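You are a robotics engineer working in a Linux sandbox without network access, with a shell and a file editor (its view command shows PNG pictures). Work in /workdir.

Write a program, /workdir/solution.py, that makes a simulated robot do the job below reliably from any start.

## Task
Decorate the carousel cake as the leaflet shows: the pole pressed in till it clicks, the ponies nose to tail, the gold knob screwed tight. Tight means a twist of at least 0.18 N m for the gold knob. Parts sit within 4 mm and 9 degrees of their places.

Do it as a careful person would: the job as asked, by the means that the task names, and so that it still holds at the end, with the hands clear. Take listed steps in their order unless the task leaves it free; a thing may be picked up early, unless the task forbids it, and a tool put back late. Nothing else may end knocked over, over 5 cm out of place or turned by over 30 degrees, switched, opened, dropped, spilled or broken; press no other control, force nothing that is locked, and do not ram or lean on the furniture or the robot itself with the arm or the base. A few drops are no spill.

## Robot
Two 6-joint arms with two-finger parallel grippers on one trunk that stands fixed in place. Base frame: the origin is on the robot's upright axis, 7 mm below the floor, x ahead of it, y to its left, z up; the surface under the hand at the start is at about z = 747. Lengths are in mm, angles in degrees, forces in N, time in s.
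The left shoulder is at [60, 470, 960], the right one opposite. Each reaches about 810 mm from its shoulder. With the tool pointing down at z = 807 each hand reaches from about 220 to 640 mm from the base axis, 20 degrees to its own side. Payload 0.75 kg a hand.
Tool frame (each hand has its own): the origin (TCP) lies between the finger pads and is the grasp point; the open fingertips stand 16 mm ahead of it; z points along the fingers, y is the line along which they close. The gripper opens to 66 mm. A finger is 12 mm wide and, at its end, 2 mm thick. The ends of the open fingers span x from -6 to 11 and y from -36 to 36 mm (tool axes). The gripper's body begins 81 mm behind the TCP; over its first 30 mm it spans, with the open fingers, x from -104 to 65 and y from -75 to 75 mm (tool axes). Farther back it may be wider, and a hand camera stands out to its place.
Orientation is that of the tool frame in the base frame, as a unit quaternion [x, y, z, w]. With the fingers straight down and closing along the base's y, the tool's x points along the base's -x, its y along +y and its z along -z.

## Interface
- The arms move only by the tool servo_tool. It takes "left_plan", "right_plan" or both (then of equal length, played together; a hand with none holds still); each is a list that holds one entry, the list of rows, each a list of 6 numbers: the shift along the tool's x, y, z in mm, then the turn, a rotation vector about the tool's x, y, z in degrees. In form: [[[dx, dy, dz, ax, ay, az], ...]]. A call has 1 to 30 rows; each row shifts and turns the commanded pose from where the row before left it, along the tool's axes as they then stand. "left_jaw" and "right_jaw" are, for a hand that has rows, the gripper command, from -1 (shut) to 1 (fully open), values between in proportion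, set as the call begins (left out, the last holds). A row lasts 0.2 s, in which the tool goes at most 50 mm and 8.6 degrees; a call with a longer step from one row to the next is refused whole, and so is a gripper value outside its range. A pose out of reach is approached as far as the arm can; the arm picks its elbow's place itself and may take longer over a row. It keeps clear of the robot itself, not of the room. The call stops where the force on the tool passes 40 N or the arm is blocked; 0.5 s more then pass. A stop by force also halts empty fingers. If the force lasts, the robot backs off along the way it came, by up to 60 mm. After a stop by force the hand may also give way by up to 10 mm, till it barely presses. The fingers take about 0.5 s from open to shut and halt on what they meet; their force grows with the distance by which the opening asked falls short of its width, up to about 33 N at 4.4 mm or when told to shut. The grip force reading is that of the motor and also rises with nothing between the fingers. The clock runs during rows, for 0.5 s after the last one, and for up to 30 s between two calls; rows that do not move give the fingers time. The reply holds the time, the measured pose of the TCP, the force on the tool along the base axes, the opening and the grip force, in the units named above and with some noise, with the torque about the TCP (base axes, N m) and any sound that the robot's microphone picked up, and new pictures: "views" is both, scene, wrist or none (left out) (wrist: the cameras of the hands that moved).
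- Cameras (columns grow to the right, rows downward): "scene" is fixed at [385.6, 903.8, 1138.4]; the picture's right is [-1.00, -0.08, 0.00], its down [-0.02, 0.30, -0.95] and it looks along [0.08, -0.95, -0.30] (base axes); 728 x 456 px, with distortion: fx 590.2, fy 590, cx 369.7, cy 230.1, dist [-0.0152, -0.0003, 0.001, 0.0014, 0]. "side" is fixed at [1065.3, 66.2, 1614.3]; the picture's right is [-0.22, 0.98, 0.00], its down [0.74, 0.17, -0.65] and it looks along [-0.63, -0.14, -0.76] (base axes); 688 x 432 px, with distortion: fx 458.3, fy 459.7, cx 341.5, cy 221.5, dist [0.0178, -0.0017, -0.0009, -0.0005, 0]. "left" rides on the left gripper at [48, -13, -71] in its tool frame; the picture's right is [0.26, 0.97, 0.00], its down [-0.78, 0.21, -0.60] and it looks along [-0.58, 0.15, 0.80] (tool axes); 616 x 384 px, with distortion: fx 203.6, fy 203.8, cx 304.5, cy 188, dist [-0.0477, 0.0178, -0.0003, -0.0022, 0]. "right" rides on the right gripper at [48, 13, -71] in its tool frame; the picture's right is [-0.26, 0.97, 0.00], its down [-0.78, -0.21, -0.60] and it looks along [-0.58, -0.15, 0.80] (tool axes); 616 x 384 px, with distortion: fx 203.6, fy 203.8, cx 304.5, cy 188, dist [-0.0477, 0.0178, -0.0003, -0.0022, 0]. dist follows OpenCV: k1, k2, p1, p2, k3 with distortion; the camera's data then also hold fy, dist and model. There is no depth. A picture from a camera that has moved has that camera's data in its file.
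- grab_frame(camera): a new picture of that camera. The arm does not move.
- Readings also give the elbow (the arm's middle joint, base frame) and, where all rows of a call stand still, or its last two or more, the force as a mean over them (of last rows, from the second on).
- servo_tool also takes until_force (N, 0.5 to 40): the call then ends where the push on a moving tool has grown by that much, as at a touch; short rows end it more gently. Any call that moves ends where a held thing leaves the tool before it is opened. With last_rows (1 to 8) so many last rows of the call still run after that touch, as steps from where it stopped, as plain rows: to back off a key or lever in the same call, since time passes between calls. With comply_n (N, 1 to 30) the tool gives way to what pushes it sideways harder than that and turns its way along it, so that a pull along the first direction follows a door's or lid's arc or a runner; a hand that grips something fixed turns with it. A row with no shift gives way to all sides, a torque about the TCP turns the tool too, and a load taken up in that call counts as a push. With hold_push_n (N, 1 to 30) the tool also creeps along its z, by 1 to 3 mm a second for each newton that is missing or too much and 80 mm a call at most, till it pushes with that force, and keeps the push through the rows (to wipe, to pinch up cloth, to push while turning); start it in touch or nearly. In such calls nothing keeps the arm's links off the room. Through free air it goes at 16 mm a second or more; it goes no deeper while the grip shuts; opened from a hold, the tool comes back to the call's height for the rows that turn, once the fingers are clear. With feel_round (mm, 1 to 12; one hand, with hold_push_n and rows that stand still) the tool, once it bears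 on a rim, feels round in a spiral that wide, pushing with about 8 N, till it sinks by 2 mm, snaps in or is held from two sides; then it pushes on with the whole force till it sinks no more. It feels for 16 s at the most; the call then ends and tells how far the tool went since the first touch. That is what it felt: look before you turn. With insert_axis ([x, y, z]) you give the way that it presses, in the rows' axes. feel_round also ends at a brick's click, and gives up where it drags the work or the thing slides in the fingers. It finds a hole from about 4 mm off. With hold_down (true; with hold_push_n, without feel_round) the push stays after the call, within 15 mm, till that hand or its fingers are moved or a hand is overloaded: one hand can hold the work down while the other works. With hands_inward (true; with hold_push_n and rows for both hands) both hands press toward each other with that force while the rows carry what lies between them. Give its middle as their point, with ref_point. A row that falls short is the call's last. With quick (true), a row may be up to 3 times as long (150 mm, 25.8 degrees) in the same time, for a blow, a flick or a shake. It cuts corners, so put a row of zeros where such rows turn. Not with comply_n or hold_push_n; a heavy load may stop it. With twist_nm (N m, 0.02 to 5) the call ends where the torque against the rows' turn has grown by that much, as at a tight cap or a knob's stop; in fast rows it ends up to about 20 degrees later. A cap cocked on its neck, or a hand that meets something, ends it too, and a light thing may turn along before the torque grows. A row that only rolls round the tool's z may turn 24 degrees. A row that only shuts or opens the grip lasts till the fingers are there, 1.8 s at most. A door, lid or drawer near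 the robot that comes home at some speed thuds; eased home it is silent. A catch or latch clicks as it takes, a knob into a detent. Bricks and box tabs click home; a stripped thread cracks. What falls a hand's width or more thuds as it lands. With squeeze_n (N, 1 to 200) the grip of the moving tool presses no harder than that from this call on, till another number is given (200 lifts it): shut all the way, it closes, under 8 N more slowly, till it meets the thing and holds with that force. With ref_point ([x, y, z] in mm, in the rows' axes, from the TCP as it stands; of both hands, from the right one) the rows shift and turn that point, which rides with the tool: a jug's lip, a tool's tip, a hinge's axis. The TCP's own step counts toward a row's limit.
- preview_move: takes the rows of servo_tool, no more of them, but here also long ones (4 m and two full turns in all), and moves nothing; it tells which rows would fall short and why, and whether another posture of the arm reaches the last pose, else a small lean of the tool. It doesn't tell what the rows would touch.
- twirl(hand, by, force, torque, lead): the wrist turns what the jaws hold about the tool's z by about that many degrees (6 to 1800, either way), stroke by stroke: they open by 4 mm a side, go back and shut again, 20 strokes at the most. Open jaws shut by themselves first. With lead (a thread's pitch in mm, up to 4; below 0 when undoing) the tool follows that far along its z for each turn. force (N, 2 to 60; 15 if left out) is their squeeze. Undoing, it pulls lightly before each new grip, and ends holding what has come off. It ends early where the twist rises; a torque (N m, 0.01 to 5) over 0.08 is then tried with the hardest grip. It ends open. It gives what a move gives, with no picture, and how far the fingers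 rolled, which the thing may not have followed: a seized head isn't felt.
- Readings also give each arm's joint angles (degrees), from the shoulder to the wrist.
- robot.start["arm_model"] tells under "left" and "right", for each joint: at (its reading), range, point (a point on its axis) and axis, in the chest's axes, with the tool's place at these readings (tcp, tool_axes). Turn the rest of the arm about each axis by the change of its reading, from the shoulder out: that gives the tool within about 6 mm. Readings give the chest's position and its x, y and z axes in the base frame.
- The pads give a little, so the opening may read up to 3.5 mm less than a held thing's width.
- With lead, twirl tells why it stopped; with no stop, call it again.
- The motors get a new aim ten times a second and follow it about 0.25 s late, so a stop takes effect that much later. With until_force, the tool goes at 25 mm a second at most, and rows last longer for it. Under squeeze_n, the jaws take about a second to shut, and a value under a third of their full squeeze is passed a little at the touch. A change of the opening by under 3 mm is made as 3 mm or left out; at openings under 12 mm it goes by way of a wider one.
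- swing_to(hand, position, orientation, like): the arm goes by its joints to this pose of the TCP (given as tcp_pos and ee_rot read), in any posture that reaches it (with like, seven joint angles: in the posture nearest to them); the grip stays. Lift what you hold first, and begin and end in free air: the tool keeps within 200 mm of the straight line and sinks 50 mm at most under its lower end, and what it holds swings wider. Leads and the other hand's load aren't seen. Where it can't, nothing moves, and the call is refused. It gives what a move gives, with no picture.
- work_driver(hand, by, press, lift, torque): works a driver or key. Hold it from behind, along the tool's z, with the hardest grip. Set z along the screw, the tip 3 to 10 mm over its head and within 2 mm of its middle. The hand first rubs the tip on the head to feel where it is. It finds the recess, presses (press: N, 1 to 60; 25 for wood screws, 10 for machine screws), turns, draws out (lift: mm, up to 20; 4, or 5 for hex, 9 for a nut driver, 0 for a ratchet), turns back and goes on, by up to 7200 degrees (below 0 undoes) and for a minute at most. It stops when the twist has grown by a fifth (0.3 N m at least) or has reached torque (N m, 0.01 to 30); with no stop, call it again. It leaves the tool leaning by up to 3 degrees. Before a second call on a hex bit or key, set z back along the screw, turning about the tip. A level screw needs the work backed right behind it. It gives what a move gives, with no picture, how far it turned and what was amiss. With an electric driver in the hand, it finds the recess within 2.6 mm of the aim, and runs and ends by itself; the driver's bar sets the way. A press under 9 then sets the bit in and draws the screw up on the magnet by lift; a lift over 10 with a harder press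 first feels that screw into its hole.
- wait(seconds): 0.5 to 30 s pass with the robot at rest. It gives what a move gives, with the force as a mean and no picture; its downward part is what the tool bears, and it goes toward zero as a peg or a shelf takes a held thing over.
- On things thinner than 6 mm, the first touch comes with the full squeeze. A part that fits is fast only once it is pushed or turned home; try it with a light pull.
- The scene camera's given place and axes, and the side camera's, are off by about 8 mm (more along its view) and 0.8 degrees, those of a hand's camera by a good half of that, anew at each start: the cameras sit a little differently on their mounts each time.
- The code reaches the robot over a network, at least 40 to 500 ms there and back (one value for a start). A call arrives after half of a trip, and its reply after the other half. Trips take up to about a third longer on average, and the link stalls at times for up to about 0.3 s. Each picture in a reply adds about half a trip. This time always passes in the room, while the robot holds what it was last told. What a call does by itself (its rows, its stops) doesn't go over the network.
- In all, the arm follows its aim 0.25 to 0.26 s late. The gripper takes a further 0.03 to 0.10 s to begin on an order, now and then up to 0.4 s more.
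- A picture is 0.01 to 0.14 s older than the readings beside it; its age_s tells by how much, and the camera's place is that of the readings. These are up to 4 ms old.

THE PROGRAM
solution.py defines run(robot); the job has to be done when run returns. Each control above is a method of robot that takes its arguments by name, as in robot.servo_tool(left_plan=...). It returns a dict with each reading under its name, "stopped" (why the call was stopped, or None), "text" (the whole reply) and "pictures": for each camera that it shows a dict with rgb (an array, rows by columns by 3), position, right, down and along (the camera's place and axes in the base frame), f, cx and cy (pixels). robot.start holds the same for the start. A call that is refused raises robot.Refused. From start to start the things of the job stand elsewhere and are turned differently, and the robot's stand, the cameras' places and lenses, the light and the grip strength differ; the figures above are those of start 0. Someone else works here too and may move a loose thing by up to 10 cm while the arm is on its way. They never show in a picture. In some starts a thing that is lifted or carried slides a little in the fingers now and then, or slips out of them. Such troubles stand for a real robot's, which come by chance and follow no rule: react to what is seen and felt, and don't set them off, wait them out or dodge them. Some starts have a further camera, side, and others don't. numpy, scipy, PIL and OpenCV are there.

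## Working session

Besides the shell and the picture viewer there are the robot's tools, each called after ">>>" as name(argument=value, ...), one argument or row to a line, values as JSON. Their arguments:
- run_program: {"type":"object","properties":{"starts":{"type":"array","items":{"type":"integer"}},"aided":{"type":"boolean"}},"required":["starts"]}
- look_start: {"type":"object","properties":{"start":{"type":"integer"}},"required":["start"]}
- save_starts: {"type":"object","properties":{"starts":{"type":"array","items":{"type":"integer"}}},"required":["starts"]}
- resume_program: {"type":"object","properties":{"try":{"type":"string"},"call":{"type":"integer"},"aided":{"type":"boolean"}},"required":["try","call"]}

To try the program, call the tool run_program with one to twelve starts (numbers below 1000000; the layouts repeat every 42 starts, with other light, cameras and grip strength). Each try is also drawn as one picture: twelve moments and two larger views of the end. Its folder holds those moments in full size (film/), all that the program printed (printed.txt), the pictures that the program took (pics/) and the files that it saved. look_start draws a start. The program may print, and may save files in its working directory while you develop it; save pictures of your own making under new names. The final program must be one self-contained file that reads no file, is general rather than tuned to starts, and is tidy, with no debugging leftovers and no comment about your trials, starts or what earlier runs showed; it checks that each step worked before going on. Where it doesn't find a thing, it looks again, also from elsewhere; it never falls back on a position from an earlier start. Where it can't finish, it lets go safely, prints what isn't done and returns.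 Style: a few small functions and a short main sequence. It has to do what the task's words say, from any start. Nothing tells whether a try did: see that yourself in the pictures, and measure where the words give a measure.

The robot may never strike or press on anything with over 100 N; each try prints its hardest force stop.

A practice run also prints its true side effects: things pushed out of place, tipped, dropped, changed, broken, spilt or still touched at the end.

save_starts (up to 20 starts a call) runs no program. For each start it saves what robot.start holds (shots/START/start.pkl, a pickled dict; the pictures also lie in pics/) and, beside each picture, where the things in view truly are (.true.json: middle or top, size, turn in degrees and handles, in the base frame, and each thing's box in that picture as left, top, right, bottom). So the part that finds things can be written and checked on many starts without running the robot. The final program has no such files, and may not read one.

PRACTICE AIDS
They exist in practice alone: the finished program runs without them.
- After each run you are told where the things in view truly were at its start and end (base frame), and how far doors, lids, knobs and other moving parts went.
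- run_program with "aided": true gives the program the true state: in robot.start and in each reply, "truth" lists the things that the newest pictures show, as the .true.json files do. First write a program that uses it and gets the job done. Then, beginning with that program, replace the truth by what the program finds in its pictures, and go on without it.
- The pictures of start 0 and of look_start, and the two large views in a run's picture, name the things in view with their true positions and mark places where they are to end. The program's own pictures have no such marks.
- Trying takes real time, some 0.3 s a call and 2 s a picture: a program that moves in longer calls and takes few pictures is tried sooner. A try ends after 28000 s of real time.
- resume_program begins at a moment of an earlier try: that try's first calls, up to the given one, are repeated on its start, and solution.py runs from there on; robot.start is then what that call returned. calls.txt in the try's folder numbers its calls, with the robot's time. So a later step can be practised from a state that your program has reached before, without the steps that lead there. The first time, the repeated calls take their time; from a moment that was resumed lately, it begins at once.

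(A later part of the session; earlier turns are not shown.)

```bash
cd /workdir && cat src/j_job* 
```

```text
# ---------------------------------------------------------------- the job

PITCH, TIGHT, SHORT_STROKE = 1.5, 0.22, 24


def spans(scene, points):
    """The level distances of the points from the two shoulders."""
    return np.array([norm((points - arm.stand[:3, 3])[..., :2], axis=-1) for arm in scene.arms])


def best_way(scene, cost):
    """The way from the cake to the free place where the cost is least."""
    cake = scene[CAKE]
    ways = np.mgrid[-170:171:5, -80:81:5, 0:1].reshape(3, -1).T
    others = KDTree(scene.cloud(cake, *scene.on(cake))[:, :2])
    room = np.min([others.query((cake.place + share * ways)[:, :2])[0] for share in (0.25, 0.5, 0.75, 1)], axis=0) - 142
    efforts = norm(ways * [0.1, 0.3, 0], axis=1)
    return ways[np.argmin(cost(cake.place + ways) + 20 * np.maximum(14 - room, 0) + efforts)]


def socket_grip(scene, way):
    """The arm and the grip to slide the cake that way: one finger before its socket and one behind."""
    cake = scene[CAKE]
    start = upright(cake.place, atan2(way[1], way[0]))
    costs = np.array([own_costs(CAKE, arm) + place_costs(scene, arm, cake, start, 25)
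                      + place_costs(scene, arm, cake, shift(*way) @ start, 25) for arm in scene.arms])
    costs[..., AZIMUTHS % 180 != 90] = np.inf
    if costs.min() > HOPELESS:
        raise Trouble("no hand can slide the cake")
    number, *index = np.unravel_index(costs.argmin(), costs.shape)
    return scene.arms[number], inv(cake.pose) @ start @ grips_on(CAKE)[tuple(index)] @ shift(z=11)


def slide_cake(scene, way):
    """Slide the cake, its socket caged loosely between the fingers, which keep clear of the sponge."""
    cake, ahead = scene[CAKE], unit(way)
    arm, grip = socket_grip(scene, way)
    try:
        reach_for(scene, arm, cake, grip)
        arm.send([STILL], **arm.jaw(CAKE.width + 6))
        for length, push in ((3, 2), (norm(way) + 3, 5)):
            arm.glide(shift(*length * ahead) @ cake.pose @ grip, 4, push=push, toward=ahead)
        arm.glide(shift(*-3 * ahead) @ arm.tool, push=0.1)
        scene.move(cake, shift(*(arm.tool - cake.pose @ grip)[:2, 3]) @ cake.pose)
    finally:
        release(arm, cake)
    arm.glide(shift(z=100) @ arm.tool)
    if not scene.locate(cake, [scene.look(arm)], [4, 4, 0.5, 0, 0, 3]):
        raise Trouble("the cake did not slide")


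def place_cake(scene, cost):
    """Slide the cake to where the cost is least: in short legs, since the socket creeps along the fingers."""
    look_round(scene)
    for _ in range(6):
        way = best_way(scene, cost)
        if norm(way) > 15:
            with looking_again(scene):
                slide_cake(scene, way / np.ceil(norm(way) / 60))


def empty_rings(scene, rings=range(8)):
    cake = scene[CAKE]
    return [ring for ring in rings if not any(thing.done and norm(thing.place - apply(cake.pose, RINGS[ring])) < 20
                                              for thing in scene.on(cake))]


def fill_rings(scene, rings=range(8)):
    """Fill those of the rings that are empty. Meringues may change hands in the two nearest rings."""
    cake = scene[CAKE]
    for ring in empty_rings(scene, rings):
        relays = [shift(*RINGS[relay]) for relay in empty_rings(scene, {2, 3} - {ring})]
        loose = [thing for thing in scene.things if thing.kind is MERINGUES[ring % 2] and not thing.done]
        meringue = min(loose, key=lambda thing: norm(thing.place - cake.place + [200, 0, 0]))
        bring(scene, meringue, cake, shift(*RINGS[ring]), relays)


def set_meringues(scene):
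    """Fill the rings. For the far ones the cake is drawn nearer, and then pushed back."""
    home = scene[CAKE].place
    leeway = np.clip(spans(scene, home).max() - 750, 34, 41)

    def out_of_reach(places):
        return sum(np.maximum(spans(scene, places + RINGS[ring]).min(0), 570) for ring in (0, 7))

    def out_of_place(places):
        return spans(scene, places).max(0) + 100 * np.maximum(norm(places - home, axis=1) - leeway, 0)

    for _ in range(3):
        fill_rings(scene, (4, 5))
        place_cake(scene, out_of_reach)
        fill_rings(scene, (0, 7, 1, 6))
        place_cake(scene, out_of_place)
        fill_rings(scene, (2, 3))
        look_round(scene)
        if not empty_rings(scene) and norm(scene[CAKE].place - home) < 47:
            return
    raise Trouble("a meringue or the cake is out of its place")


def press_home(arm):
    """Press the held pole down, harder and harder, till it clicks."""
    start = arm.tool
    for push in range(6, 40, 4):
        if "snap" not in arm.heard:
            arm.glide(shift(z=(arm.tool - start)[2, 3]) @ start, push=push)
    arm.follow([arm.joints], push=0.1)


def set_pole(scene):
    for _ in range(3):
        bring(scene, scene[POLE], scene[CAKE], shift(z=68), fasten=press_home)
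        if any("snap" in arm.heard for arm in scene.arms):
            scene[POLE].pose = scene[CAKE].pose @ shift(z=68)
            return
    raise Trouble("the pole did not click")


def set_deck(scene):
    bring(scene, scene[DECK], scene[POLE], shift(z=34))
    scene[DECK].pose = scene[DECK].pose_like(scene[POLE].pose)


def set_barrel(scene):
    bring(scene, scene[BARREL], scene[POLE], shift(z=50))


def set_ponies(scene):
    """Fill the sockets, the farthest from the rack first, so that ponies can change hands in the nearer ones."""
    deck = scene[DECK]
    order = list(np.argsort(-norm(apply(deck.pose, SOCKETS) - scene[RACK].place + [200, 0, 0], axis=1)))
    while order:
        socket = order.pop(0)
        loose = [thing for thing in scene.things if thing.kind is PONIES[socket % 2] and not thing.done]
        pony = min(loose, key=lambda thing: spans(scene, thing.place).min())
        bring(scene, pony, deck, PONY_SEATS[socket], [PONY_SEATS[relay] for relay in order[-3:]])


def line_up_ponies(scene):
    """See the ponies from all round, and straighten those that have turned in their sockets."""
    deck = scene[DECK]
    look_round(scene)
    for pony in scene.on(deck):
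        seat = PONY_SEATS[norm(apply(deck.pose, SOCKETS) - pony.place, axis=1).argmin()]
        if abs(pony.turn_to(deck.pose @ seat)) > 3.5:
            bring(scene, pony, deck, seat)


def set_canopy(scene):
    bring(scene, scene[CANOPY], scene[POLE], upright(122 * UP, 7.5))


def longest_stroke(scene, knob):
    """The arm, the grip and the angle of the longest clockwise turn that a hand can give the knob.

    Its elbow and its wrist stay well bent all the way.
    """
    costs = np.array([own_costs(KNOB, arm) + place_costs(scene, arm, knob, knob.pose, 10) for arm in scene.arms])
    bent = np.array([arm.solve(knob.pose @ grips_on(KNOB))[..., [2, 4]].min(-1) > 31 for arm in scene.arms])
    steps = np.cumprod([np.roll(bent & (costs < 3.5), step, -1) for step in range(len(AZIMUTHS))], axis=0).sum(0)
    if steps.max() < 2:
        raise Trouble("no hand can turn the knob")
    number, *index = np.unravel_index(steps.argmax(), steps.shape)
    return scene.arms[number], grips_on(KNOB)[tuple(index)], (steps.max() - 1) * TURN_STEP


def canopy_turn(scene, arm):
    """How far the canopy has turned clockwise since it was last seen."""
    canopy, before = scene[CANOPY], scene[CANOPY].pose
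    scene.locate(canopy, [scene.look(arm)], [1.5, 1.5, 0.5, 0.3, 0.3, 5])
    return (canopy.turn_to(before) + 10) % CANOPY.period - 10


def wind(scene, arm, grip, angle):
    """Wind the knob down by up to that angle. True once it is seated and drags the carousel along."""
    knob, seated = scene[KNOB], scene[CANOPY].height + 35.2
    reach_for(scene, arm, knob, grip)
    pose = knob.pose = upright(knob.place)
    grasp(arm, knob)
    dragged = canopy_turn(scene, arm)
    while angle > 5:
        part = min(angle, np.clip((knob.height - seated) / PITCH * 360, SHORT_STROKE, 55))
        swivel(arm, pose, -part, 2 if part <= SHORT_STROKE else 4, push=1.5, twist_nm=TIGHT)
        pose, angle = pose @ turn("z", -part), angle - part
        knob.height = max(knob.height - PITCH * part / 360, seated)
        dragged += canopy_turn(scene, arm)
        if arm.reply["stopped"] or dragged > 2:
            return norm(knob.place - scene[CANOPY].place) < 38
    return False


def grasp_flats(arm, knob, grip):
    """Grip the knob where the fingers shut farthest: on two of its twelve flats, round which they cannot slip."""
    pose, angles = knob.pose, np.array([0, -10, -20])

    def width_at(angle):
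        arm.follow([arm.joints] * 2, **arm.jaw(KNOB.width + SPARE))
        arm.glide(pose @ turn("z", angle) @ grip)
        arm.settle(pose @ turn("z", angle) @ grip, 1, PAD)
        grasp(arm, knob)
        return arm.opening

    widths = np.array([width_at(angle) for angle in angles])
    width_at(atan2(-widths @ sin(12 * angles), -widths @ cos(12 * angles)) / 12 % -30)


def twist(scene, arm, grip, angle):
    """Give the seated knob a brisk turn. True if it is tight: it stops the hand, or the pole slips round with it."""
    knob, grip = scene[KNOB], turn("z", (75 - angle) / 2) @ grip
    reach_for(scene, arm, knob, grip)
    pose = knob.pose = upright(knob.place)
    grasp_flats(arm, knob, grip)
    canopy_turn(scene, arm)
    swivel(arm, pose, -45, 5, push=1.5, twist_nm=2 * TIGHT)
    return 17 < canopy_turn(scene, arm) % CANOPY.period < 43 or bool(arm.reply["stopped"])


def turn_knob(scene, stroke):
    """Give the knob one such stroke and let go. True if the stroke reached its aim."""
    knob = scene[KNOB]
    knob.pose = upright(knob.place)
    arm, grip, angle = longest_stroke(scene, knob)
    with looking_again(scene):
        try:
            return stroke(scene, arm, grip, angle)
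        finally:
            release(arm, knob)
    return False


def screw_knob(scene):
    bring(scene, scene[KNOB], scene[CANOPY], shift(z=41))
    if not any(turn_knob(scene, wind) for _ in range(30)):
        raise Trouble("the knob does not go down")


def tighten_knob(scene):
    if not any(turn_knob(scene, twist) for _ in range(4)):
        print("The knob may not be tight.")


def swing_pennant(scene):
    """If no hand can well take the flag along its pennant, swing that round by shutting the fingers on it."""
    flag, swings = scene[FLAG], wrap(AZIMUTHS)
    costs = by_yaw([[place_costs(scene, arm, flag, flag.pose, 25, spun=True)] for arm in scene.arms])[:, 0]
    costs += np.array([own_costs(FLAG, arm).ravel() for arm in scene.arms])[:, None]
    costs += np.where(abs(swings) > 60, np.inf, 3 * (swings != 0) + abs(swings) / 60)[:, None]
    number, yaw, grip = np.unravel_index(costs.argmin(), costs.shape)
    if yaw:
        arm, swing = scene.arms[number], turn("z", swings[yaw])
        try:
            reach_for(scene, arm, flag, swing @ grips_on(FLAG).reshape(-1, 4, 4)[grip], 50)
            grasp(arm, flag)
            flag.pose = flag.pose @ swing
        finally:
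            release(arm, flag)
        check(scene, flag, [scene.look(arm)])


def set_flag(scene):
    """Set the flag, and turn it till a look from all round shows it pointing as in the leaflet."""
    knob, flag, seat = scene[KNOB], scene[FLAG], upright(13.5 * UP, -90)
    for _ in range(2):
        with looking_again(scene):
            swing_pennant(scene)
    for slack in (4, 5, 6, 8):
        knob.pose = upright(knob.place, yaw_of(scene[CAKE].pose))
        bring(scene, flag, knob, seat)
        look_round(scene)
        if abs(flag.turn_to(scene[CAKE].pose @ seat)) < slack:
            return
    raise Trouble("the flag points the wrong way")


def find_parts(scene):
    if search(scene, survey(scene.arms)):
        look_round(scene)


def run(robot):
    scene = Scene([Arm(robot, "left", 1), Arm(robot, "right", -1)])
    steps = [find_parts, set_meringues, set_pole, set_deck, set_barrel, set_ponies, line_up_ponies, set_canopy,
             screw_knob, tighten_knob, set_flag, fill_rings]
    try:
        while steps:
            steps[0](scene)
            steps.pop(0)
        print("The cake is decorated.")
    except (Trouble, robot.Refused) as trouble:
        print(f"Stopped: {trouble}. Not done:", ", ".join(step.__name__.replace("_", " ") for step in steps))
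    for arm in scene.arms:
        with suppress(Trouble, robot.Refused):
            park(scene, arm)
```

```bash
cd /workdir && cat src/g_plan* && cat src/d_arm*
```

```text
# ---------------------------------------------------------------- planning

PAD, BACKED_OFF = np.array([2.25, 0.0, 11.0]), shift(z=-40)
SPARE, HOPELESS, TURN_STEP = 10, 25, 7.5
AZIMUTHS, LEANS = np.arange(0, 360, TURN_STEP), np.arange(-21, 71, 7)
SNAG_SPREAD = np.c_[np.full((4, 3), 0.7), [60, 60, 250, 1]]


def crowding(bodies, points, table, margin):
    """A cost that is 0 while the bodies keep that margin from the points and the table, and great if they touch."""
    gaps = np.concatenate([np.r_[shape.gaps(apply(inv(pose), points), margin),
                                 min((shape.points @ pose[2, :3]).min() + pose[2, 3] - table, margin)]
                           for shape, pose in bodies])
    return ((1 - gaps / margin) ** 2).sum() + 10 * np.maximum(1 - gaps, 0).sum()


def strain(joints):
    """A cost for joint angles near or past their limits."""
    margin = joint_margin(joints)
    return np.where(margin < 0, np.inf, (np.maximum(20 - margin, 0) / 12) ** 2 + (joints[..., 3] / 150) ** 2)


@lru_cache(maxsize=None)
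def grips_on(kind):
    """The tool's poses in the frame of a gripped thing, by height, lean and azimuth."""
    return np.array([[shift(z=height + 5 * cos(lean) + 5 * abs(sin(lean))) @ pointing(AZIMUTHS, lean) @ shift(*-PAD)
                      for lean in LEANS] for height in kind.grips])


def looks_level(tools):
    """Whether the camera has the wall, and not the table, behind the fingers: a white stick hardly shows there."""
    return tools[..., 2, 2] > -0.4


def unseen(arm, tools, point, bodies):
    """For each pose of the tool, whether the point is out of its camera's picture or behind one of the bodies."""
    cameras = tools @ arm.mount
    x, y, z = np.moveaxis(inv(cameras)[..., :3, :] @ [*point, 1], -1, 0)
    hidden, sights = (abs(x) > 1.3 * z) | (abs(y) > 0.78 * z), cameras[..., :3, 3].reshape(-1, 3) - point
    for shape, pose in bodies:
        reach = shape.cast(apply(inv(pose), point), unit(sights) @ pose[:3, :3])[0]
        hidden |= (reach < norm(sights, axis=1)).reshape(z.shape)
    return hidden


@lru_cache(maxsize=None)
def own_costs(kind, arm):
    """How awkward each grip is on a thing by itself.

    A thin thing should not hide its foot and its hole from the camera, nor be turned by the fingers as they shut.
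    """
    grips, cloud = grips_on(kind), kind.shape.cloud
    costs, sides = np.zeros(grips.shape[:3]), cloud[norm(cloud[:, :2], axis=1) > kind.width]
    for index in np.ndindex(costs.shape):
        costs[index] = crowding([(hand_shape(kind.width + SPARE, arm.side), grips[index])], cloud, -np.inf, 12)
        if not kind.stands:
            eye = (grips[index] @ arm.mount)[:3, 3]
            costs[index] += 2 * (kind.shape.cast(eye, unit(np.outer([3, -12], UP) - eye))[0] < norm(eye) - 18).sum()
            costs[index] += 2 * (crowding([(hand_shape(kind.width), grips[index])], sides, -np.inf, 1) > 7)
    if kind is FLAG:   # its pennant has to lie straight between the fingers, and not cover its stick
        costs += 30 * abs(sin(AZIMUTHS)) + 3 * np.outer(LEANS < 14, AZIMUTHS == 180)
        costs += 3 * looks_level(grips)
    return costs - costs.min() + ((LEANS[:, None] - 15) / 60) ** 2 + 0.2 * np.arange(len(grips))[:, None, None]


def place_costs(scene, arm, thing, pose, rise, spun=False):
    """How awkward each grip is for the arm, with the thing at that pose and risen above it.

    Grips that do not suit the thing are left out, unless it is to be spun till they do.
    """
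    tools, points = pose @ grips_on(thing.kind), scene.cloud(thing)
    points = points[norm(points - pose[:3, 3], axis=1) < 400]
    stages = arm.solve(tools), arm.solve(tools @ BACKED_OFF)
    costs = np.maximum(strain(stages[0]), strain(arm.solve(shift(z=rise) @ tools)))
    for snag, cost in arm.snags:
        costs += cost * np.exp(-(((tools - snag) / SNAG_SPREAD) ** 2).sum((-1, -2)))
    costs[costs + own_costs(thing.kind, arm) * (not spun) > HOPELESS] = np.inf
    for index in zip(*np.nonzero(costs < np.inf)):
        costs[index] += np.nanmax([crowding(arm.bodies(joints[index], thing.kind.width + SPARE), points, scene.table, 12)
                                   for joints in stages])
    return costs


def entry_costs(scene, arm, thing, pose):
    """A cost for each grip with which the hand would not see the hole or the pin for a thing at that pose."""
    kind, mouth = thing.kind, pose @ shift(z=thing.kind.depth + 2)
    tools = mouth @ shift(z=10) @ grips_on(kind)
    hidden = unseen(arm, tools, mouth[:3, 3], scene.bodies(thing))
    if kind is BARREL:   # it hides the pole's tip, so more of the pole has to be in the picture
        hidden |= unseen(arm, tools, mouth[:3, 3] - 25 * UP, [])
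    return hidden * 6 * (kind.depth > 5 and not kind.wide)


def obstacles(scene, arm):
    other = scene.other(arm)
    return np.concatenate([scene.cloud(arm.held)] + [apply(pose, shape.cloud)
                                                     for shape, pose in other.bodies(other.joints, other.opening)])


def travel(scene, arm, goal, opening=None):
    """Go to these joint angles by the route that keeps the hand and its load best clear of everything."""
    points, width = obstacles(scene, arm), opening or arm.opening

    def raised(joints, height):
        tool = arm.tool_at(joints)
        joints = arm.solve_nearest(shift(z=max(scene.table + height - tool[2, 3], 0)) @ tool, 600)
        return np.clip(joints, JOINT_LOW - 3, JOINT_HIGH + 3)

    def cost(route):
        total = 0
        for start, end in zip([arm.joints] + route, route):
            for joints in stretch(start, end, 20, 8):
                load = [(arm.held.kind.shape, arm.tool_at(joints) @ arm.grip)] if arm.held else []
                total += 0.02 + crowding(arm.bodies(joints, width) + load, points, scene.table, 30)
        return total

    routes = [[raised(arm.joints, height), *detour, raised(goal, height), goal]
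              for height in (130, 190, 250, 310, 370, 430) for detour in ([], [raised(HOME, height)])]
    arm.sweep(min([[goal]] + routes, key=cost), **(arm.jaw(opening) if opening else {}))


# ---------------------------------------------------------------- one arm

HOME = np.array([0.0, -25, 115, 0, 75, 0])
JOINT_STIFFNESS = np.array([150, 265, 227, 15, 37, 12])
# How far off the camera's mount (6), the shoulder's mount (6), the joints' zeros (6) and their sag (4) may be.
FAULT_SPREAD = np.array([6, 6, 10, 0.6, 0.6, 0.6, 1.5, 1.5, 1.5, 0.3, 0.3, 0.01, 1, 1, 1, 3, 3, 3, 0.5, 0.5, 0.5, 0.5])


class Trouble(Exception):
    """A step did not work."""


def joint_error(faults, joints):
    _, lift, bend, roll, pitch, _ = np.moveaxis(joints, -1, 0)
    forearm = sin(lift + bend)
    loads = [sin(lift + 11) + 0.6 * forearm - 1.2, forearm - 1, forearm * sin(roll) * sin(pitch),
             forearm * cos(roll) * cos(pitch) + cos(lift + bend) * sin(pitch)]
    error = np.zeros_like(joints) + faults[12:18]
    error[..., 1:5] += faults[18:] * np.stack(loads, -1)
    return error


def joint_play(joints):
    """How far friction makes each joint trail its command."""
    return np.array([0.25, 0.18 + 0.3 * (sin(joints[1] + 11) + sin(joints[1] + joints[2])), 0.27, 0.05, 0.05, 0.05])


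def leverage(joints):
    """How far the tool goes along each axis for a degree of each joint."""
    places = link_poses(joints + np.eye(7, 6) * 0.01)[1][:, :3, 3]
    return (places[:6] - places[6]).T / 0.01


def stretch(start, end, length, angle):
    """Even steps of the joints, in none of which the tool goes or turns farther than that."""
    poses = link_poses(np.linspace(start, end, 9))[1]
    rows = np.array([to_row(inv(a) @ b) for a, b in zip(poses, poses[1:])])
    steps = 8 * max(norm(rows[:, :3], axis=1).max() / length, norm(rows[:, 3:], axis=1).max() / angle)
    return list(np.linspace(start, end, int(steps) + 2)[1:])


class Arm:
    """Moves one arm in true joint angles, allowing for the faults of its readings and the play in its joints."""

    def __init__(self, robot, name, side):
        self.robot, self.name, self.side = robot, name, side
        self.shoulder, self.tips, self.faults = shift(60, 470 * side, 960), np.eye(4), 0 * FAULT_SPREAD
        self.held, self.grip = None, None   # the thing in the hand, and its pose in the tool's frame
        self.snags = []                     # the tool's poses at which this step has failed, each with a cost
        self.made_up = np.zeros(6)          # the sum of the joints' misses that have been made up for
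        self.note(robot.start)
        self.command, self.heard = self.reading, ""
        self.mount = inv(self.shoulder @ link_poses(self.reading)[1]) @ camera_pose(robot.start["pictures"][name])

    def note(self, reply):
        joints = np.delete(reply[f"{self.name}_joint angles"], 2) * [-self.side, 1, 1, -self.side, 1, -self.side]
        rounding = reply[f"{self.name}_tcp_pos"] - (self.shoulder @ link_poses(joints)[1])[:3, 3]
        self.reading = joints + np.linalg.pinv(leverage(joints)) @ rounding
        self.opening, self.reply = reply[f"{self.name}_grip_width"], reply

    def camera_at(self, reading, faults):
        flange = link_poses(reading + joint_error(faults, reading))[1]
        return self.shoulder @ from_row(faults[6:]) @ flange @ self.mount @ from_row(faults)

    @property
    def stand(self):
        return self.shoulder @ from_row(self.faults[6:])

    @property
    def joints(self):
        return self.reading + joint_error(self.faults, self.reading)

    @property
    def tool(self):
        return self.tool_at(self.joints)

    def tool_at(self, joints):
        return self.stand @ link_poses(joints)[1] @ self.tips

    def solve(self, tools):
        return solve_joints(inv(self.stand) @ tools @ inv(self.tips))

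    def solve_nearest(self, tool, reach=603):
        return solve_joints(within_reach(inv(self.stand) @ tool @ inv(self.tips), reach))

    def bodies(self, joints, opening, camera=True):
        return [(hand_shape(round(opening), self.side * camera), self.tool_at(joints)),
                (FOREARM_SHAPE, self.stand @ link_poses(joints)[0])]

    def send(self, rows, **options):
        for first in range(0, len(rows), 30):
            plan = [np.round(rows[first:first + 30], 4).tolist()]
            self.note(self.robot.servo_tool(**{f"{self.name}_plan": plan}, **options))
            self.heard += self.reply.get("heard", "")
            stop = self.reply["stopped"] or "fell short" * ("out of reach" in self.reply["text"])
            if stop:
                self.command = self.reading
                if "torque" in stop:
                    return
                self.give_up(stop)

    def give_up(self, reason):
        self.snags.append((self.tool, 6))
        raise Trouble(f"the {self.name} arm {reason}")

    def follow(self, path, push=0.0, toward=-UP, **options):
        """Go through these joint angles, the command leading each joint by its play and by a push (N).

        Without a push the tool is taken to be in free air, and what it misses its aim by is made up for later.
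        """
        path = np.vstack([self.reading, path - joint_error(self.faults, np.array(path))])
        give = push * np.degrees(np.degrees(toward @ leverage(path[-1]) / 1000) / JOINT_STIFFNESS)
        commands = [self.command]
        for joints, step in zip(path[1:], np.diff(path, axis=0)):
            commands += stretch(commands[-1], joints + give + joint_play(joints) * np.clip(step / 0.1, -1, 1), 48, 8.3)
        poses = link_poses(commands)[1]
        self.send([to_row(inv(a) @ b) for a, b in zip(poses, poses[1:])], **options)
        if not self.reply["stopped"]:
            miss = (0 if push else 0.5) * np.clip(path[-1] - self.reading, -1, 1)
            self.command, self.made_up = commands[-1] - miss, self.made_up + miss

    def sweep(self, waypoints, **options):
        """Go by the joints from waypoint to waypoint, slowing down at each."""
        path = [self.joints]
        for joints in waypoints:
            path += stretch(path[-1], joints, 38, 7)
            path.insert(-1, 0.25 * path[-2] + 0.75 * joints)
        self.follow(path[1:], **options)

    def glide(self, goal, step=15.0, **options):
        """Take the tool straight to a pose."""
        row = to_row(inv(self.tool) @ goal)
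        shares = np.linspace(0, 1, int(max(norm(row[:3]), 2.5 * norm(row[3:])) / step) + 2)[1:]
        self.follow([self.solve_nearest(between(self.tool, goal, share)) for share in shares], **options)

    def settle(self, goal, tolerance, point=(0, 0, 0)):
        """Correct the tool's pose in free air till that point of it is where the goal would have it."""
        made_up = self.made_up
        for limit in (np.inf, np.inf, np.inf, 15, 12, 10, 8):
            error = norm((apply(goal, point) - apply(self.tool, point)) * [1, 1, 0.5])
            if error < tolerance:
                break
            if error > limit:
                self.command = self.command + self.made_up - made_up   # so that the next move stops pushing
                self.give_up("is held back")
            self.glide(goal)

    def jaw(self, opening):
        return {f"{self.name}_jaw": float(np.clip(opening / 33 - 1, -1, 1))}

    def snap(self):
        picture = self.robot.grab_frame(camera=self.name)["pictures"][self.name]
        self.reading = solve_joints(within_reach(inv(self.shoulder) @ camera_pose(picture) @ inv(self.mount), 605.5))
        return View(picture, self.camera_at(self.reading, self.faults), self.bodies(self.joints, self.opening, False))
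```

```bash
cd /workdir && cat lg; cat dev/hook.py; ./lg 088_start460 0 200 | cut -c1-260 | head -150
```

```text
#!/bin/bash
# lg RUN [from] [to] [grep -v pattern]
awk -F'[][]' -v a=${2:-0} -v b=${3:-99999} '$2>=a && $2<=b' /workdir/runs/$1/log.txt | grep -Ev "locate .* 20 seen [0-9.]+  d |STATE|${4:-FOUND}" | sed -E 's/ +/ /g; s/\[ /[/g; s/ \]/]/g; s/([0-9]\.[0-9])[0-9]+([] ])/\1\2/g' | cut -c1-150


import pickle,time,os,sys
np.set_printoptions(precision=2,suppress=True,linewidth=200)
LOG=open('log.txt','w',buffering=1);T0=time.time();CALLS=[0];PANELS=[]
KINDS={k.name:k for k in list(globals().values()) if isinstance(k,Kind)}
_SW=swivel;_RUN=run;SEEN=[];TRUE=[[]];DY=[0]
def truth(p,d):
    for x in TRUE[0]:
        if norm(np.array(x['centre'])[:2]-p[:2])<d: log('    TRUTH',x['name'],np.array(x['centre']),x['yaw'],x['tilt'])
def log(*a): print('[%d]'%CALLS[0],*a,file=LOG)
class Proxy:
    def __init__(s,robot): s.r=robot;s.start=robot.start;s.Refused=robot.Refused
    def __getattr__(s,name):
        def call(**kw):
            r=getattr(s.r,name)(**kw);CALLS[0]+=1
            extra={k:v for k,v in r.items() if k not in s.start and 'mean force' not in k and 'allow a turn' not in k and k not in('taken','truth','stops so far')}
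            if extra or r['stopped']: log('REPLY',name,extra,r['stopped'])
            if r.get('truth'):
                TRUE[0]=r['truth'];y=[int(x['yaw']) for x in r['truth'] if 'deck' in x['name'] and 830<x['centre'][2]<872]
                if y and abs(wrap(y[0]-DY[0]))>2: log('DECK truly',y[0]);DY[0]=y[0]
            return r
        return call
def save_state(scene,**more):
    T=scene.things;ix=lambda t:None if t is None else T.index(t)
    pickle.dump(dict(calls=CALLS[0],table=scene.table,things=[(t.kind.name,t.pose,ix(t.base)) for t in T],done=[t.done for t in T],height=[t.height for t in T],more=more,extra={k:v for k,v in vars(scene).items() if k not in('arms','things','table','views','ground')},arms=[(a.faults,a.tips,a.command,a.mount,ix(a.held),a.grip) for a in scene.arms]),open(f'state_{CALLS[0]}.pkl','wb'));log('STATE saved','%.0fs'%(time.time()-T0))
def load_state(robot,f):
    D=pickle.load(open(f,'rb'));st=dict(robot.r.wait(seconds=.5));st['pictures']=pickle.load(open('/workdir/shots/0/start.pkl','rb'))['pictures'];robot.start=st
    scene=Scene([Arm(robot,'left',1),Arm(robot,'right',-1)]);scene.table=D['table'];CALLS[0]=D['calls']+1;vars(scene).update(D['extra'])
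    T=scene.things=[Thing(KINDS[n],p) for n,p,_ in D['things']]
    for t,(_,_,b) in zip(T,D['things']): t.base=None if b is None else T[b]
    for a,x in zip(scene.arms,D['arms']): a.faults,a.tips,a.command,a.mount,h,a.grip=x;a.command=a.command+a.reading*(a.command[2]<10);a.held=None if h is None else T[h]
    for t,d in zip(T,D.get('done',[])): t.done=d
    for t,d in zip(T,D.get('height',[t.place[2] for t in T])): t.height=d
    scene.ground=T[0];return scene
def overlay(view,body,others,table,label,size=300):
    s,p=body;o=Outline(view,s,p,others,table);px=view.project(apply(p,s.points));px=np.clip(px,0,view.rgb.shape[1::-1])
    c=(px.min(0)+px.max(0))/2;half=np.ptp(px,axis=0).max()/2+14;k=size/2/half
    im=cv2.warpAffine(view.rgb[...,::-1],np.array([[-k,0,size/2+k*c[0]],[0,-k,size/2+k*c[1]]]),(size,size),flags=cv2.INTER_CUBIC)
    if len(o.points):
        off,cl,_=o.measure(p,2)
        for a,ok in zip(o.pixels(p),(cl>.15)&(abs(off)<1.3)): cv2.circle(im,tuple(((size/2-k*(a-c))*4).round().astype(int)),3,(0,255,0) if ok else (255,0,255),-1,cv2.LINE_AA,2)
    cv2.putText(im,label,(3,14),0,.45,(0,0,0),3);cv2.putText(im,label,(3,14),0,.45,(0,255,255));return im
def _locate(self,thing,views,spread,frame=None):
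    before=thing.pose;others=self.bodies(thing);snap=[(t.kind.name,t.pose) for t in self.things];SEEN.clear();ok=_L(self,thing,views,spread,frame);pose,seen=thing.pose if ok else LAST[0][0],max(SEEN)
    log('  locate',thing.kind.name,len(views),'seen %.2f'%seen,'' if ok else 'FAILED','d',(pose-before)[:3,3],'dtilt %.1f'%tilt_of(inv(before)@pose),'at',pose[:3,3],'tilt %.1f yaw %.1f'%(tilt_of(pose),yaw_of(pose)))
    os.makedirs('fit',exist_ok=True);n=f'fit/{CALLS[0]:04d}_{len(os.listdir("fit")):04d}'
    for k,v in enumerate(views[:2]*(len(views)<4)): cv2.imwrite(f'{n}_{k}.jpg',overlay(v,(thing.kind.shape,pose),others,self.table,'%d %s %.2f'%(CALLS[0],thing.kind.name,seen)))
    pickle.dump((snap,self.things.index(thing),[getattr(v,'n',None) for v in views],spread,frame,self.table),open(n+'.pkl','wb'))
    return ok
_L=Scene.locate;Scene.locate=_locate;LAST=[0];_F=fit_shape
def fit_shape(*a): LAST[0]=_F(*a);SEEN.append(LAST[0][1]);return LAST[0]
_K=Scene.look
def _look(self,arm):
    v=_K(self,arm);v.n=CALLS[0];os.makedirs('view',exist_ok=True);o=self.other(arm)
    cv2.imwrite(f'view/{v.n:04d}.png',v.rgb[::-1,::-1,::-1]);pickle.dump((v.focus,v.centre,v.lens,v.pose,[p for _,p in v.blockers],arm.opening,o.opening,o.side),open(f'view/{v.n:04d}.pkl','wb'));return v
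Scene.look=_look

def wrap_fn(name,after):
    f=globals()[name]
    def g(*a,**k):
        r=f(*a,**k);after(r,*a,**k);return r
    g.__name__=name;globals()[name]=g
wrap_fn('best_moves',lambda r,S,t,st,g:log('PLAN',t.kind.name,len(st),'cost %.1f'%r[0],r[1][0].name,'lean %.0f h %.0f'%(180-tilt_of(r[1][1]),apply(r[1][1],PAD)[2]),'from',t.place.round(),'to',r[1][2].kind.name,r[1][3][:3,3].round(),'turn %.0f'%yaw_of(inv(t.pose)@r[1][3])))
wrap_fn('bring',lambda r,S,t,b,s,*a,**k:(log('DONE',t.kind.name,to_row(inv(b.pose@s)@t.pose)),save_state(S)))
wrap_fn('slide_cake',lambda r,S,*a:(log('CAKE at',S[CAKE].place),save_state(S)))
wrap_fn('grasp',lambda r,a,t:log('  grasp opening',a.opening))
wrap_fn('move',lambda r,S,a,t,g,b,p,f:log('  moved',t.kind.name,to_row(inv(p)@t.pose)))
def _settle(self,goal,tol,point=(0,0,0)):
    c=CALLS[0];IN[0]=1;_S(self,goal,tol,point);IN[0]=0;log('  settle',tol,'calls',CALLS[0]-c,'err',apply(self.tool,point)-apply(goal,point))
_S=Arm.settle;Arm.settle=_settle;IN=[0]
def _glide(self,goal,*a,**k):
    _G(self,goal,*a,**k);p=self.grip[:3,3] if self.held else PAD
    if not IN[0]: log('  glide',k,'err',apply(self.tool,p)-apply(goal,p),'F',self.reply[self.name+'_force'],'open',self.opening)
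_G=Arm.glide;Arm.glide=_glide
def _try(self,thing,*a):
    SEEN.clear();r=_BF(self,thing,*a)
    if SEEN: log('FOUND' if thing.lost else '  follow',thing.kind.name,np.sort(SEEN)[::-1][:2],*(('none',) if r is None else (r[:3,3],'tilt %.1f yaw %.1f'%(tilt_of(r),yaw_of(r)))))
    return r
_BF=Scene.best_fit;Scene.best_fit=_try
def _trouble(self,msg): log('TROUBLE',msg);Exception.__init__(self,msg)
Trouble.__init__=_trouble
wrap_fn('find_parts',lambda r,S:save_state(S))
wrap_fn('look_round',lambda r,S:save_state(S))
wrap_fn('screw_knob',lambda r,S:save_state(S));wrap_fn('tighten_knob',lambda r,S:save_state(S))
wrap_fn('follow_deck',lambda r,S,v:log('  deck yaw %.1f'%yaw_of(S[DECK].pose)))
wrap_fn('longest_stroke',lambda r,*a:log('STROKE',r[0].name,'lean %.0f'%(180-tilt_of(r[1])),r[2]))
wrap_fn('turn_knob',lambda r,S,*a:log('  stroke',a[0].__name__,r))
def pony_errors():
    g=lambda n:[t for t in TRUE[0] if n in t['name']];E={}
    for d in g('deck'):
        for t in g('pony'):
            r=np.subtract(t['centre'],d['centre']);a=atan2(r[1],r[0]);k=a-wrap(a-d['yaw'],60);E[round((k-d['yaw'])/60)%6]='%.0f'%wrap(t['yaw']-k-90)
    return ','.join(E.get(k,'.') for k in range(6))
wrap_fn('canopy_turn',lambda r,S,a:log('  canopy turned %.1f'%r,pony_errors()))
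def swivel(arm,pose,angle,*a,**o):
    p=arm.tool@arm.grip;_SW(arm,pose,angle,*a,**o);log('  swivel %.0f of %.0f'%(yaw_of(inv(p)@arm.tool@arm.grip),angle),'T',arm.reply[arm.name+'_wrist_torque'][2],arm.opening)
def run(robot):
    import resource
    try: _RUN(Proxy(robot))
    finally: pickle.dump(TRUE[0],open('truth_end.pkl','wb'));log('END %.0fs cpu %.0f mem %d'%(time.time()-T0,time.process_time(),resource.getrusage(0).ru_maxrss/1000))
[44] PLAN pink meringue 2 cost 4.2 right lean 28 h 12 from [287. -107. 739.] to cake [374. -116. 749.] turn -162
[47] locate pink meringue 1 seen 0.7 d [0.8 -2.9 -0.7] dtilt 0.0 at [288.1 -110.0 738.1] tilt 0.0 yaw -0.0
[51] settle 2.5 calls 4 err [0.8 -0.4 -0.6]
[54] settle 1 calls 3 err [-0.1 0.7 0.8]
[55] grasp opening 22.1
[56] glide {} err [1.9 1.7 0.3] F [6.4, 7.3, -5.7] open 22.1
[57] REPLY servo_tool {'heard': 'thud', 'stopped in row 20 (right hand)': 'the held thing left the tool; the commanded pose is now the measured one'} 
[57] TROUBLE the right arm stopped in row 20 (right hand): the held thing left the tool; the commanded pose is now the measured one
[59] glide {} err [-0.4 -1.8 -2.1] F [1.1, 1.4, -4.4] open 34.1
[101] PLAN pink meringue 2 cost 4.2 right lean 28 h 12 from [358. -216. 742.] to cake [373. -116. 750.] turn 41
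[103] locate pink meringue 1 seen 0.4 d [-5.1 -3.2 0.1] dtilt 0.0 at [353.2 -218.8 742.0] tilt 0.0 yaw -0.0
[104] settle 2.5 calls 1 err [2.0 -0.5 0.2]
[109] settle 1 calls 5 err [-0.1 0.7 -0.4]
[110] TROUBLE the fingers missed the pink meringue
[112] glide {} err [-0.2 -1.3 -1.5] F [0.8, -0.3, -5.4] open 33.8
[154] PLAN pink meringue 2 cost 4.2 right lean 28 h 12 from [361. -214. 743.] to cake [374. -116. 749.] turn -117
[156] locate pink meringue 1 seen 0.3 d [-2.5 -4.8 -0.4] dtilt 0.0 at [358.2 -218.4 741.5] tilt 0.0 yaw -0.0
[158] settle 2.5 calls 2 err [-0.6 -1.0 -1.4]
[159] settle 1 calls 1 err [0.6 0.0 0.1]
[160] grasp opening 23.0
[161] glide {} err [-0.3 0.0 -2.2] F [-0.2, -0.5, -4.8] open 23.3
[162] REPLY servo_tool {'heard': 'thud', 'stopped in row 27 (right hand)': 'the held thing left the tool; the commanded pose is now the measured one'}
[162] TROUBLE the right arm stopped in row 27 (right hand): the held thing left the tool; the commanded pose is now the measured one
[164] glide {} err [0.2 -0.1 -1.7] F [4.1, 7.7, -5.1] open 34.1
```

```bash
cd /workdir && cat runs/088_start460/printed.txt; cat runs/088_start460/log.txt | sed -n 1,400p | grep -v "locate .* 20 seen" | cut -c1-200 | tail -90; ls runs/088_start460 runs/088_start460/fit; cat dev/replay.py; cat dev/show.py
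```

```text
Looking again: the right arm stopped in row 20 (right hand): the held thing left the tool; the commanded pose is now the measured one.
Looking again: the fingers missed the pink meringue.
Looking again: the right arm stopped in row 27 (right hand): the held thing left the tool; the commanded pose is now the measured one.
Stopped: the pink meringue is nowhere to be seen. Not done: set meringues, set pole, set deck, set barrel, set ponies, line up ponies, set canopy, screw knob, tighten knob, set flag, fill rings
[44] FOUND cake [0.82 0.82] [489.9  -78.28 737.24] tilt 0.0 yaw 40.5
[44] FOUND leaflet [0.84 0.84] [ 681.96 -114.08  738.  ] tilt 0.0 yaw -3.0
[44] FOUND deck [0.95 0.95] [596.64 190.01 736.73] tilt 0.0 yaw -21.1
[44] FOUND canopy [0.88 0.87] [389.62 178.86 737.72] tilt 0.0 yaw 20.0
[44] FOUND rack [0.73 0.48] [ 517.65 -370.94  737.59] tilt 0.0 yaw 173.8
[44] FOUND block [0.84 0.84] [508.   350.02 735.79] tilt 0.0 yaw 165.1
[44] FOUND barrel [0.9 0.9] [ 641.24 -430.78  737.64] tilt 0.0 yaw -0.0
[44] FOUND knob [0.91 0.9 ] [376.58 388.34 736.3 ] tilt 0.0 yaw -0.0
[44] FOUND pole [0.96] [481.02 357.82 744.37] tilt 0.3 yaw -164.9
[44] FOUND flag [0.09 0.05] none
[44] FOUND flag [0.94 0.94] [535.16 342.68 740.8 ] tilt 2.8 yaw -104.0
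[44] FOUND pink pony [0.89 0.89] none
[44] FOUND pink pony [0.87 0.87] [ 545.74 -374.1   742.44] tilt 2.9 yaw -95.5
[44] FOUND white pony [0.89 0.89] [ 537.16 -452.02  743.01] tilt 2.8 yaw -96.0
[44] FOUND pink pony [0.84 0.83] none
[44] FOUND pink pony [0.9  0.88] none
[44] FOUND pink pony [0.89 0.88] [ 489.47 -367.88  742.37] tilt 2.9 yaw -96.6
[44] FOUND white pony [0.84 0.83] [ 553.92 -295.9   742.23] tilt 3.2 yaw -96.2
[44] FOUND pink pony [0.89 0.88] none
[44] FOUND pink pony [0.89 0.88] [ 497.63 -289.93  742.09] tilt 3.1 yaw -96.4
[44] FOUND white pony [0.89 0.88] [ 481.4  -446.18  742.96] tilt 2.7 yaw -96.5
[44] FOUND pink meringue [0.97 0.97] [ 403.71 -405.45  738.19] tilt 0.0 yaw 0.0
[44] FOUND yellow meringue [0.95 0.93] [ 613.9  -276.07  739.39] tilt 0.0 yaw 0.0
[44] FOUND pink meringue [0.94 0.93] [ 373.98 -255.5   738.29] tilt 0.0 yaw 0.0
[44] FOUND yellow meringue [0.94 0.93] [ 323.38 -318.3   738.75] tilt 0.0 yaw 0.0
[44] FOUND pink meringue [0.93 0.92] [ 706.74 -370.98  739.15] tilt 0.0 yaw 0.0
[44] FOUND yellow meringue [0.88 0.88] [ 313.68 -393.47  739.2 ] tilt 0.0 yaw 0.0
[44] FOUND pink meringue [0.83 0.82] [ 287.29 -107.06  738.88] tilt 0.0 yaw -0.0
[44] FOUND yellow meringue [0.86 0.86] [ 294.14 -264.79  738.93] tilt 0.0 yaw 0.0
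[44] STATE saved 542s
[44] PLAN pink meringue 2 cost 4.2 right lean 28 h 12 from [ 287. -107.  739.] to cake [ 374. -116.  749.] turn -162
[47]   locate pink meringue 1 seen 0.73  d [ 0.83 -2.96 -0.72] dtilt 0.0 at [ 288.12 -110.02  738.16] tilt 0.0 yaw -0.0
[51]   settle 2.5 calls 4 err [ 0.88 -0.48 -0.61]
[54]   settle 1 calls 3 err [-0.17  0.74  0.85]
[55]   grasp opening 22.1
[56]   glide {} err [1.97 1.73 0.33] F [6.4, 7.3, -5.7] open 22.1
[57] REPLY servo_tool {'heard': 'thud', 'stopped in row 20 (right hand)': 'the held thing left the tool; the commanded pose is now the measured one'} stopped in row 20 (right hand): the held thing lef
[57] TROUBLE the right arm stopped in row 20 (right hand): the held thing left the tool; the commanded pose is now the measured one
[59]   glide {} err [-0.41 -1.84 -2.14] F [1.1, 1.4, -4.4] open 34.1
[101] FOUND pink meringue [0.66 0.65] [ 358.4  -215.67  741.96] tilt 0.0 yaw -0.0
[101] STATE saved 693s
[101] PLAN pink meringue 2 cost 4.2 right lean 28 h 12 from [ 358. -216.  742.] to cake [ 373. -116.  750.] turn 41
[103]   locate pink meringue 1 seen 0.43  d [-5.19 -3.21  0.1 ] dtilt 0.0 at [ 353.2  -218.88  742.07] tilt 0.0 yaw -0.0
[104]   settle 2.5 calls 1 err [ 2.06 -0.51  0.26]
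[109]   settle 1 calls 5 err [-0.17  0.74 -0.4 ]
[110] TROUBLE the fingers missed the pink meringue
[112]   glide {} err [-0.22 -1.33 -1.51] F [0.8, -0.3, -5.4] open 33.8
[154] STATE saved 830s
[154] PLAN pink meringue 2 cost 4.2 right lean 28 h 12 from [ 361. -214.  743.] to cake [ 374. -116.  749.] turn -117
[156]   locate pink meringue 1 seen 0.35  d [-2.5  -4.84 -0.42] dtilt 0.0 at [ 358.24 -218.42  741.55] tilt 0.0 yaw -0.0
[158]   settle 2.5 calls 2 err [-0.66 -1.02 -1.41]
[159]   settle 1 calls 1 err [0.63 0.02 0.18]
[160]   grasp opening 23.0
[161]   glide {} err [-0.31  0.03 -2.22] F [-0.2, -0.5, -4.8] open 23.3
[162] REPLY servo_tool {'heard': 'thud', 'stopped in row 27 (right hand)': 'the held thing left the tool; the commanded pose is now the measured one'} stopped in row 27 (right hand): the held thing le
[162] TROUBLE the right arm stopped in row 27 (right hand): the held thing left the tool; the commanded pose is now the measured one
[164]   glide {} err [ 0.24 -0.17 -1.79] F [4.1, 7.7, -5.1] open 34.1
[206] FOUND pink meringue [0.49 0.47] none
[206] FOUND pink meringue [0.35 0.21] none
[248] FOUND pink meringue [0.37 0.34] none
[248] FOUND pink meringue [0.37 0.33] none
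[290] FOUND pink meringue [0.35 0.33] none
[290] FOUND pink meringue [0.38 0.3 ] none
[290] TROUBLE the pink meringue is nowhere to be seen
[291] END 1246s cpu 215 mem 220
runs/088_start460:
calls.txt
film
film.png
fit
log.txt
pics
printed.txt
solution.py
state_101.pkl
state_154.pkl
state_44.pkl
truth_end.pkl
view

runs/088_start460/fit:
0047_0000.pkl
0047_0000_0.jpg
0101_0002.pkl
0101_0003.pkl
0101_0004.pkl
0101_0005.pkl
0101_0006.pkl
0101_0007.pkl
0101_0008.pkl
0101_0009.pkl
0101_0010.pkl
0101_0011.pkl
0101_0012.pkl
0101_0013.pkl
0101_0014.pkl
0101_0015.pkl
0101_0016.pkl
0101_0017.pkl
0101_0018.pkl
0101_0019.pkl
0101_0020.pkl
0101_0021.pkl
0101_0022.pkl
0101_0023.pkl
0101_0024.pkl
0103_0025.pkl
0103_0025_0.jpg
0154_0027.pkl
0154_0028.pkl
0154_0029.pkl
0154_0030.pkl
0154_0031.pkl
0154_0032.pkl
0154_0033.pkl
0154_0034.pkl
0154_0035.pkl
0154_0036.pkl
0154_0037.pkl
0154_0038.pkl
0154_0039.pkl
0154_0040.pkl
0154_0041.pkl
0154_0042.pkl
0154_0043.pkl
0154_0044.pkl
0154_0045.pkl
0154_0046.pkl
0154_0047.pkl
0154_0048.pkl
0154_0049.pkl
0154_0050.pkl
0156_0051.pkl
0156_0051_0.jpg
0206_0053.pkl
0206_0054.pkl
0206_0055.pkl
0206_0056.pkl
0206_0057.pkl
0206_0058.pkl
0206_0059.pkl
0206_0060.pkl
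0206_0061.pkl
0206_0062.pkl
0206_0063.pkl
0206_0064.pkl
0206_0065.pkl
0206_0066.pkl
0206_0067.pkl
0206_0068.pkl
0206_0069.pkl
0206_0070.pkl
0206_0071.pkl
0206_0072.pkl
0206_0073.pkl
0206_0074.pkl
0206_0075.pkl
0248_0076.pkl
0248_0077.pkl
0248_0078.pkl
0248_0079.pkl
0248_0080.pkl
0248_0081.pkl
0248_0082.pkl
0248_0083.pkl
0248_0084.pkl
0248_0085.pkl
0248_0086.pkl
0248_0087.pkl
0248_0088.pkl
0248_0089.pkl
0248_0090.pkl
0248_0091.pkl
0248_0092.pkl
0248_0093.pkl
0248_0094.pkl
0248_0095.pkl
0248_0096.pkl
0248_0097.pkl
0248_0098.pkl
0290_0099.pkl
0290_0100.pkl
0290_0101.pkl
0290_0102.pkl
0290_0103.pkl
0290_0104.pkl
0290_0105.pkl
0290_0106.pkl
0290_0107.pkl
0290_0108.pkl
0290_0109.pkl
0290_0110.pkl
0290_0111.pkl
0290_0112.pkl
0290_0113.pkl
0290_0114.pkl
0290_0115.pkl
0290_0116.pkl
0290_0117.pkl
0290_0118.pkl
0290_0119.pkl
0290_0120.pkl
0290_0121.pkl
import sys,os;sys.path.insert(0,'/workdir')
from dev.lib import *
import dev.lib as L
KINDS={k.name:k for k in vars(L).values() if isinstance(k,Kind)}
def rundir(r): return glob.glob(f'/workdir/runs/{r}')[0]
def view(run,n):
    f,c,lens,pose,B,o1,o2,side=pickle.load(open(f'{run}/view/{n:04d}.pkl','rb'));rgb=np.ascontiguousarray(cv2.imread(f'{run}/view/{n:04d}.png')[::-1,::-1,::-1])
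    return View(dict(rgb=rgb,f=f[0],fy=f[1],cx=c[0]+.5,cy=c[1]+.5,dist=lens),pose,zip([hand_shape(round(o1)),FOREARM_SHAPE,hand_shape(round(o2),side),FOREARM_SHAPE],B))
src=open('/workdir/dev/hook.py').read();exec(src[src.index('def overlay'):src.index('def _locate')])
class R_: pass
r_=R_();r_.start=pickle.load(open('/workdir/shots/0/start.pkl','rb'))
def state(run,n):
    f=max((f for f in glob.glob(run+'/state_*.pkl') if int(f.split('_')[-1][:-4])<=n),key=lambda f:int(f.split('_')[-1][:-4]));D=pickle.load(open(f,'rb'))
    S=Scene([Arm(r_,'left',1),Arm(r_,'right',-1)]);S.table=D['table'];vars(S).update(D['extra']);T=S.things=[Thing(KINDS[n],p) for n,p,_ in D['things']];S.ground=T[0]
    for t,(_,_,b),d,h in zip(T,D['things'],D['done'],D.get('height',[t.place[2] for t in T])): t.base=None if b is None else T[b];t.done=d;t.height=h
    for a,x in zip(S.arms,D['arms']): a.faults,a.tips,a.command,a.mount,h,a.grip=x;a.reading=a.command
    return S
def at_fit(run,n,k=0):
    S=state(run,n);snap,i,V,spread,frame,S.table=pickle.load(open(sorted(glob.glob(f'{run}/fit/{n:04d}_????.pkl'))[k],'rb'))
    for t,(_,p) in zip(S.things,snap): t.pose=p
    return S,S.things[i],[view(run,v) for v in V],spread,frame
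import sys,glob,cv2,numpy as np;sys.path.insert(0,'/workdir')
from dev.plot import sheet
run,what=glob.glob(f'/workdir/runs/{sys.argv[1]}')[0],sys.argv[2];R=[[int(x) for x in a.split('-')] for a in sys.argv[3:]]
F=[f for f in sorted(glob.glob(f'{run}/{what}/*.[jp][pn]g')) if any(r[0]<=int(f.split('/')[-1][:4])<=r[-1] for r in R)];P=[]
for f in F:
    im=cv2.imread(f)
    if what=='view': cv2.putText(im,f[-8:-4],(3,14),0,.5,(0,255,255))
    P.append(im)
print(len(P));sheet(P[:24 if what=='fit' else 9],min(len(P),6 if what=='fit' else 3),'/workdir/tmp/a.png')
```

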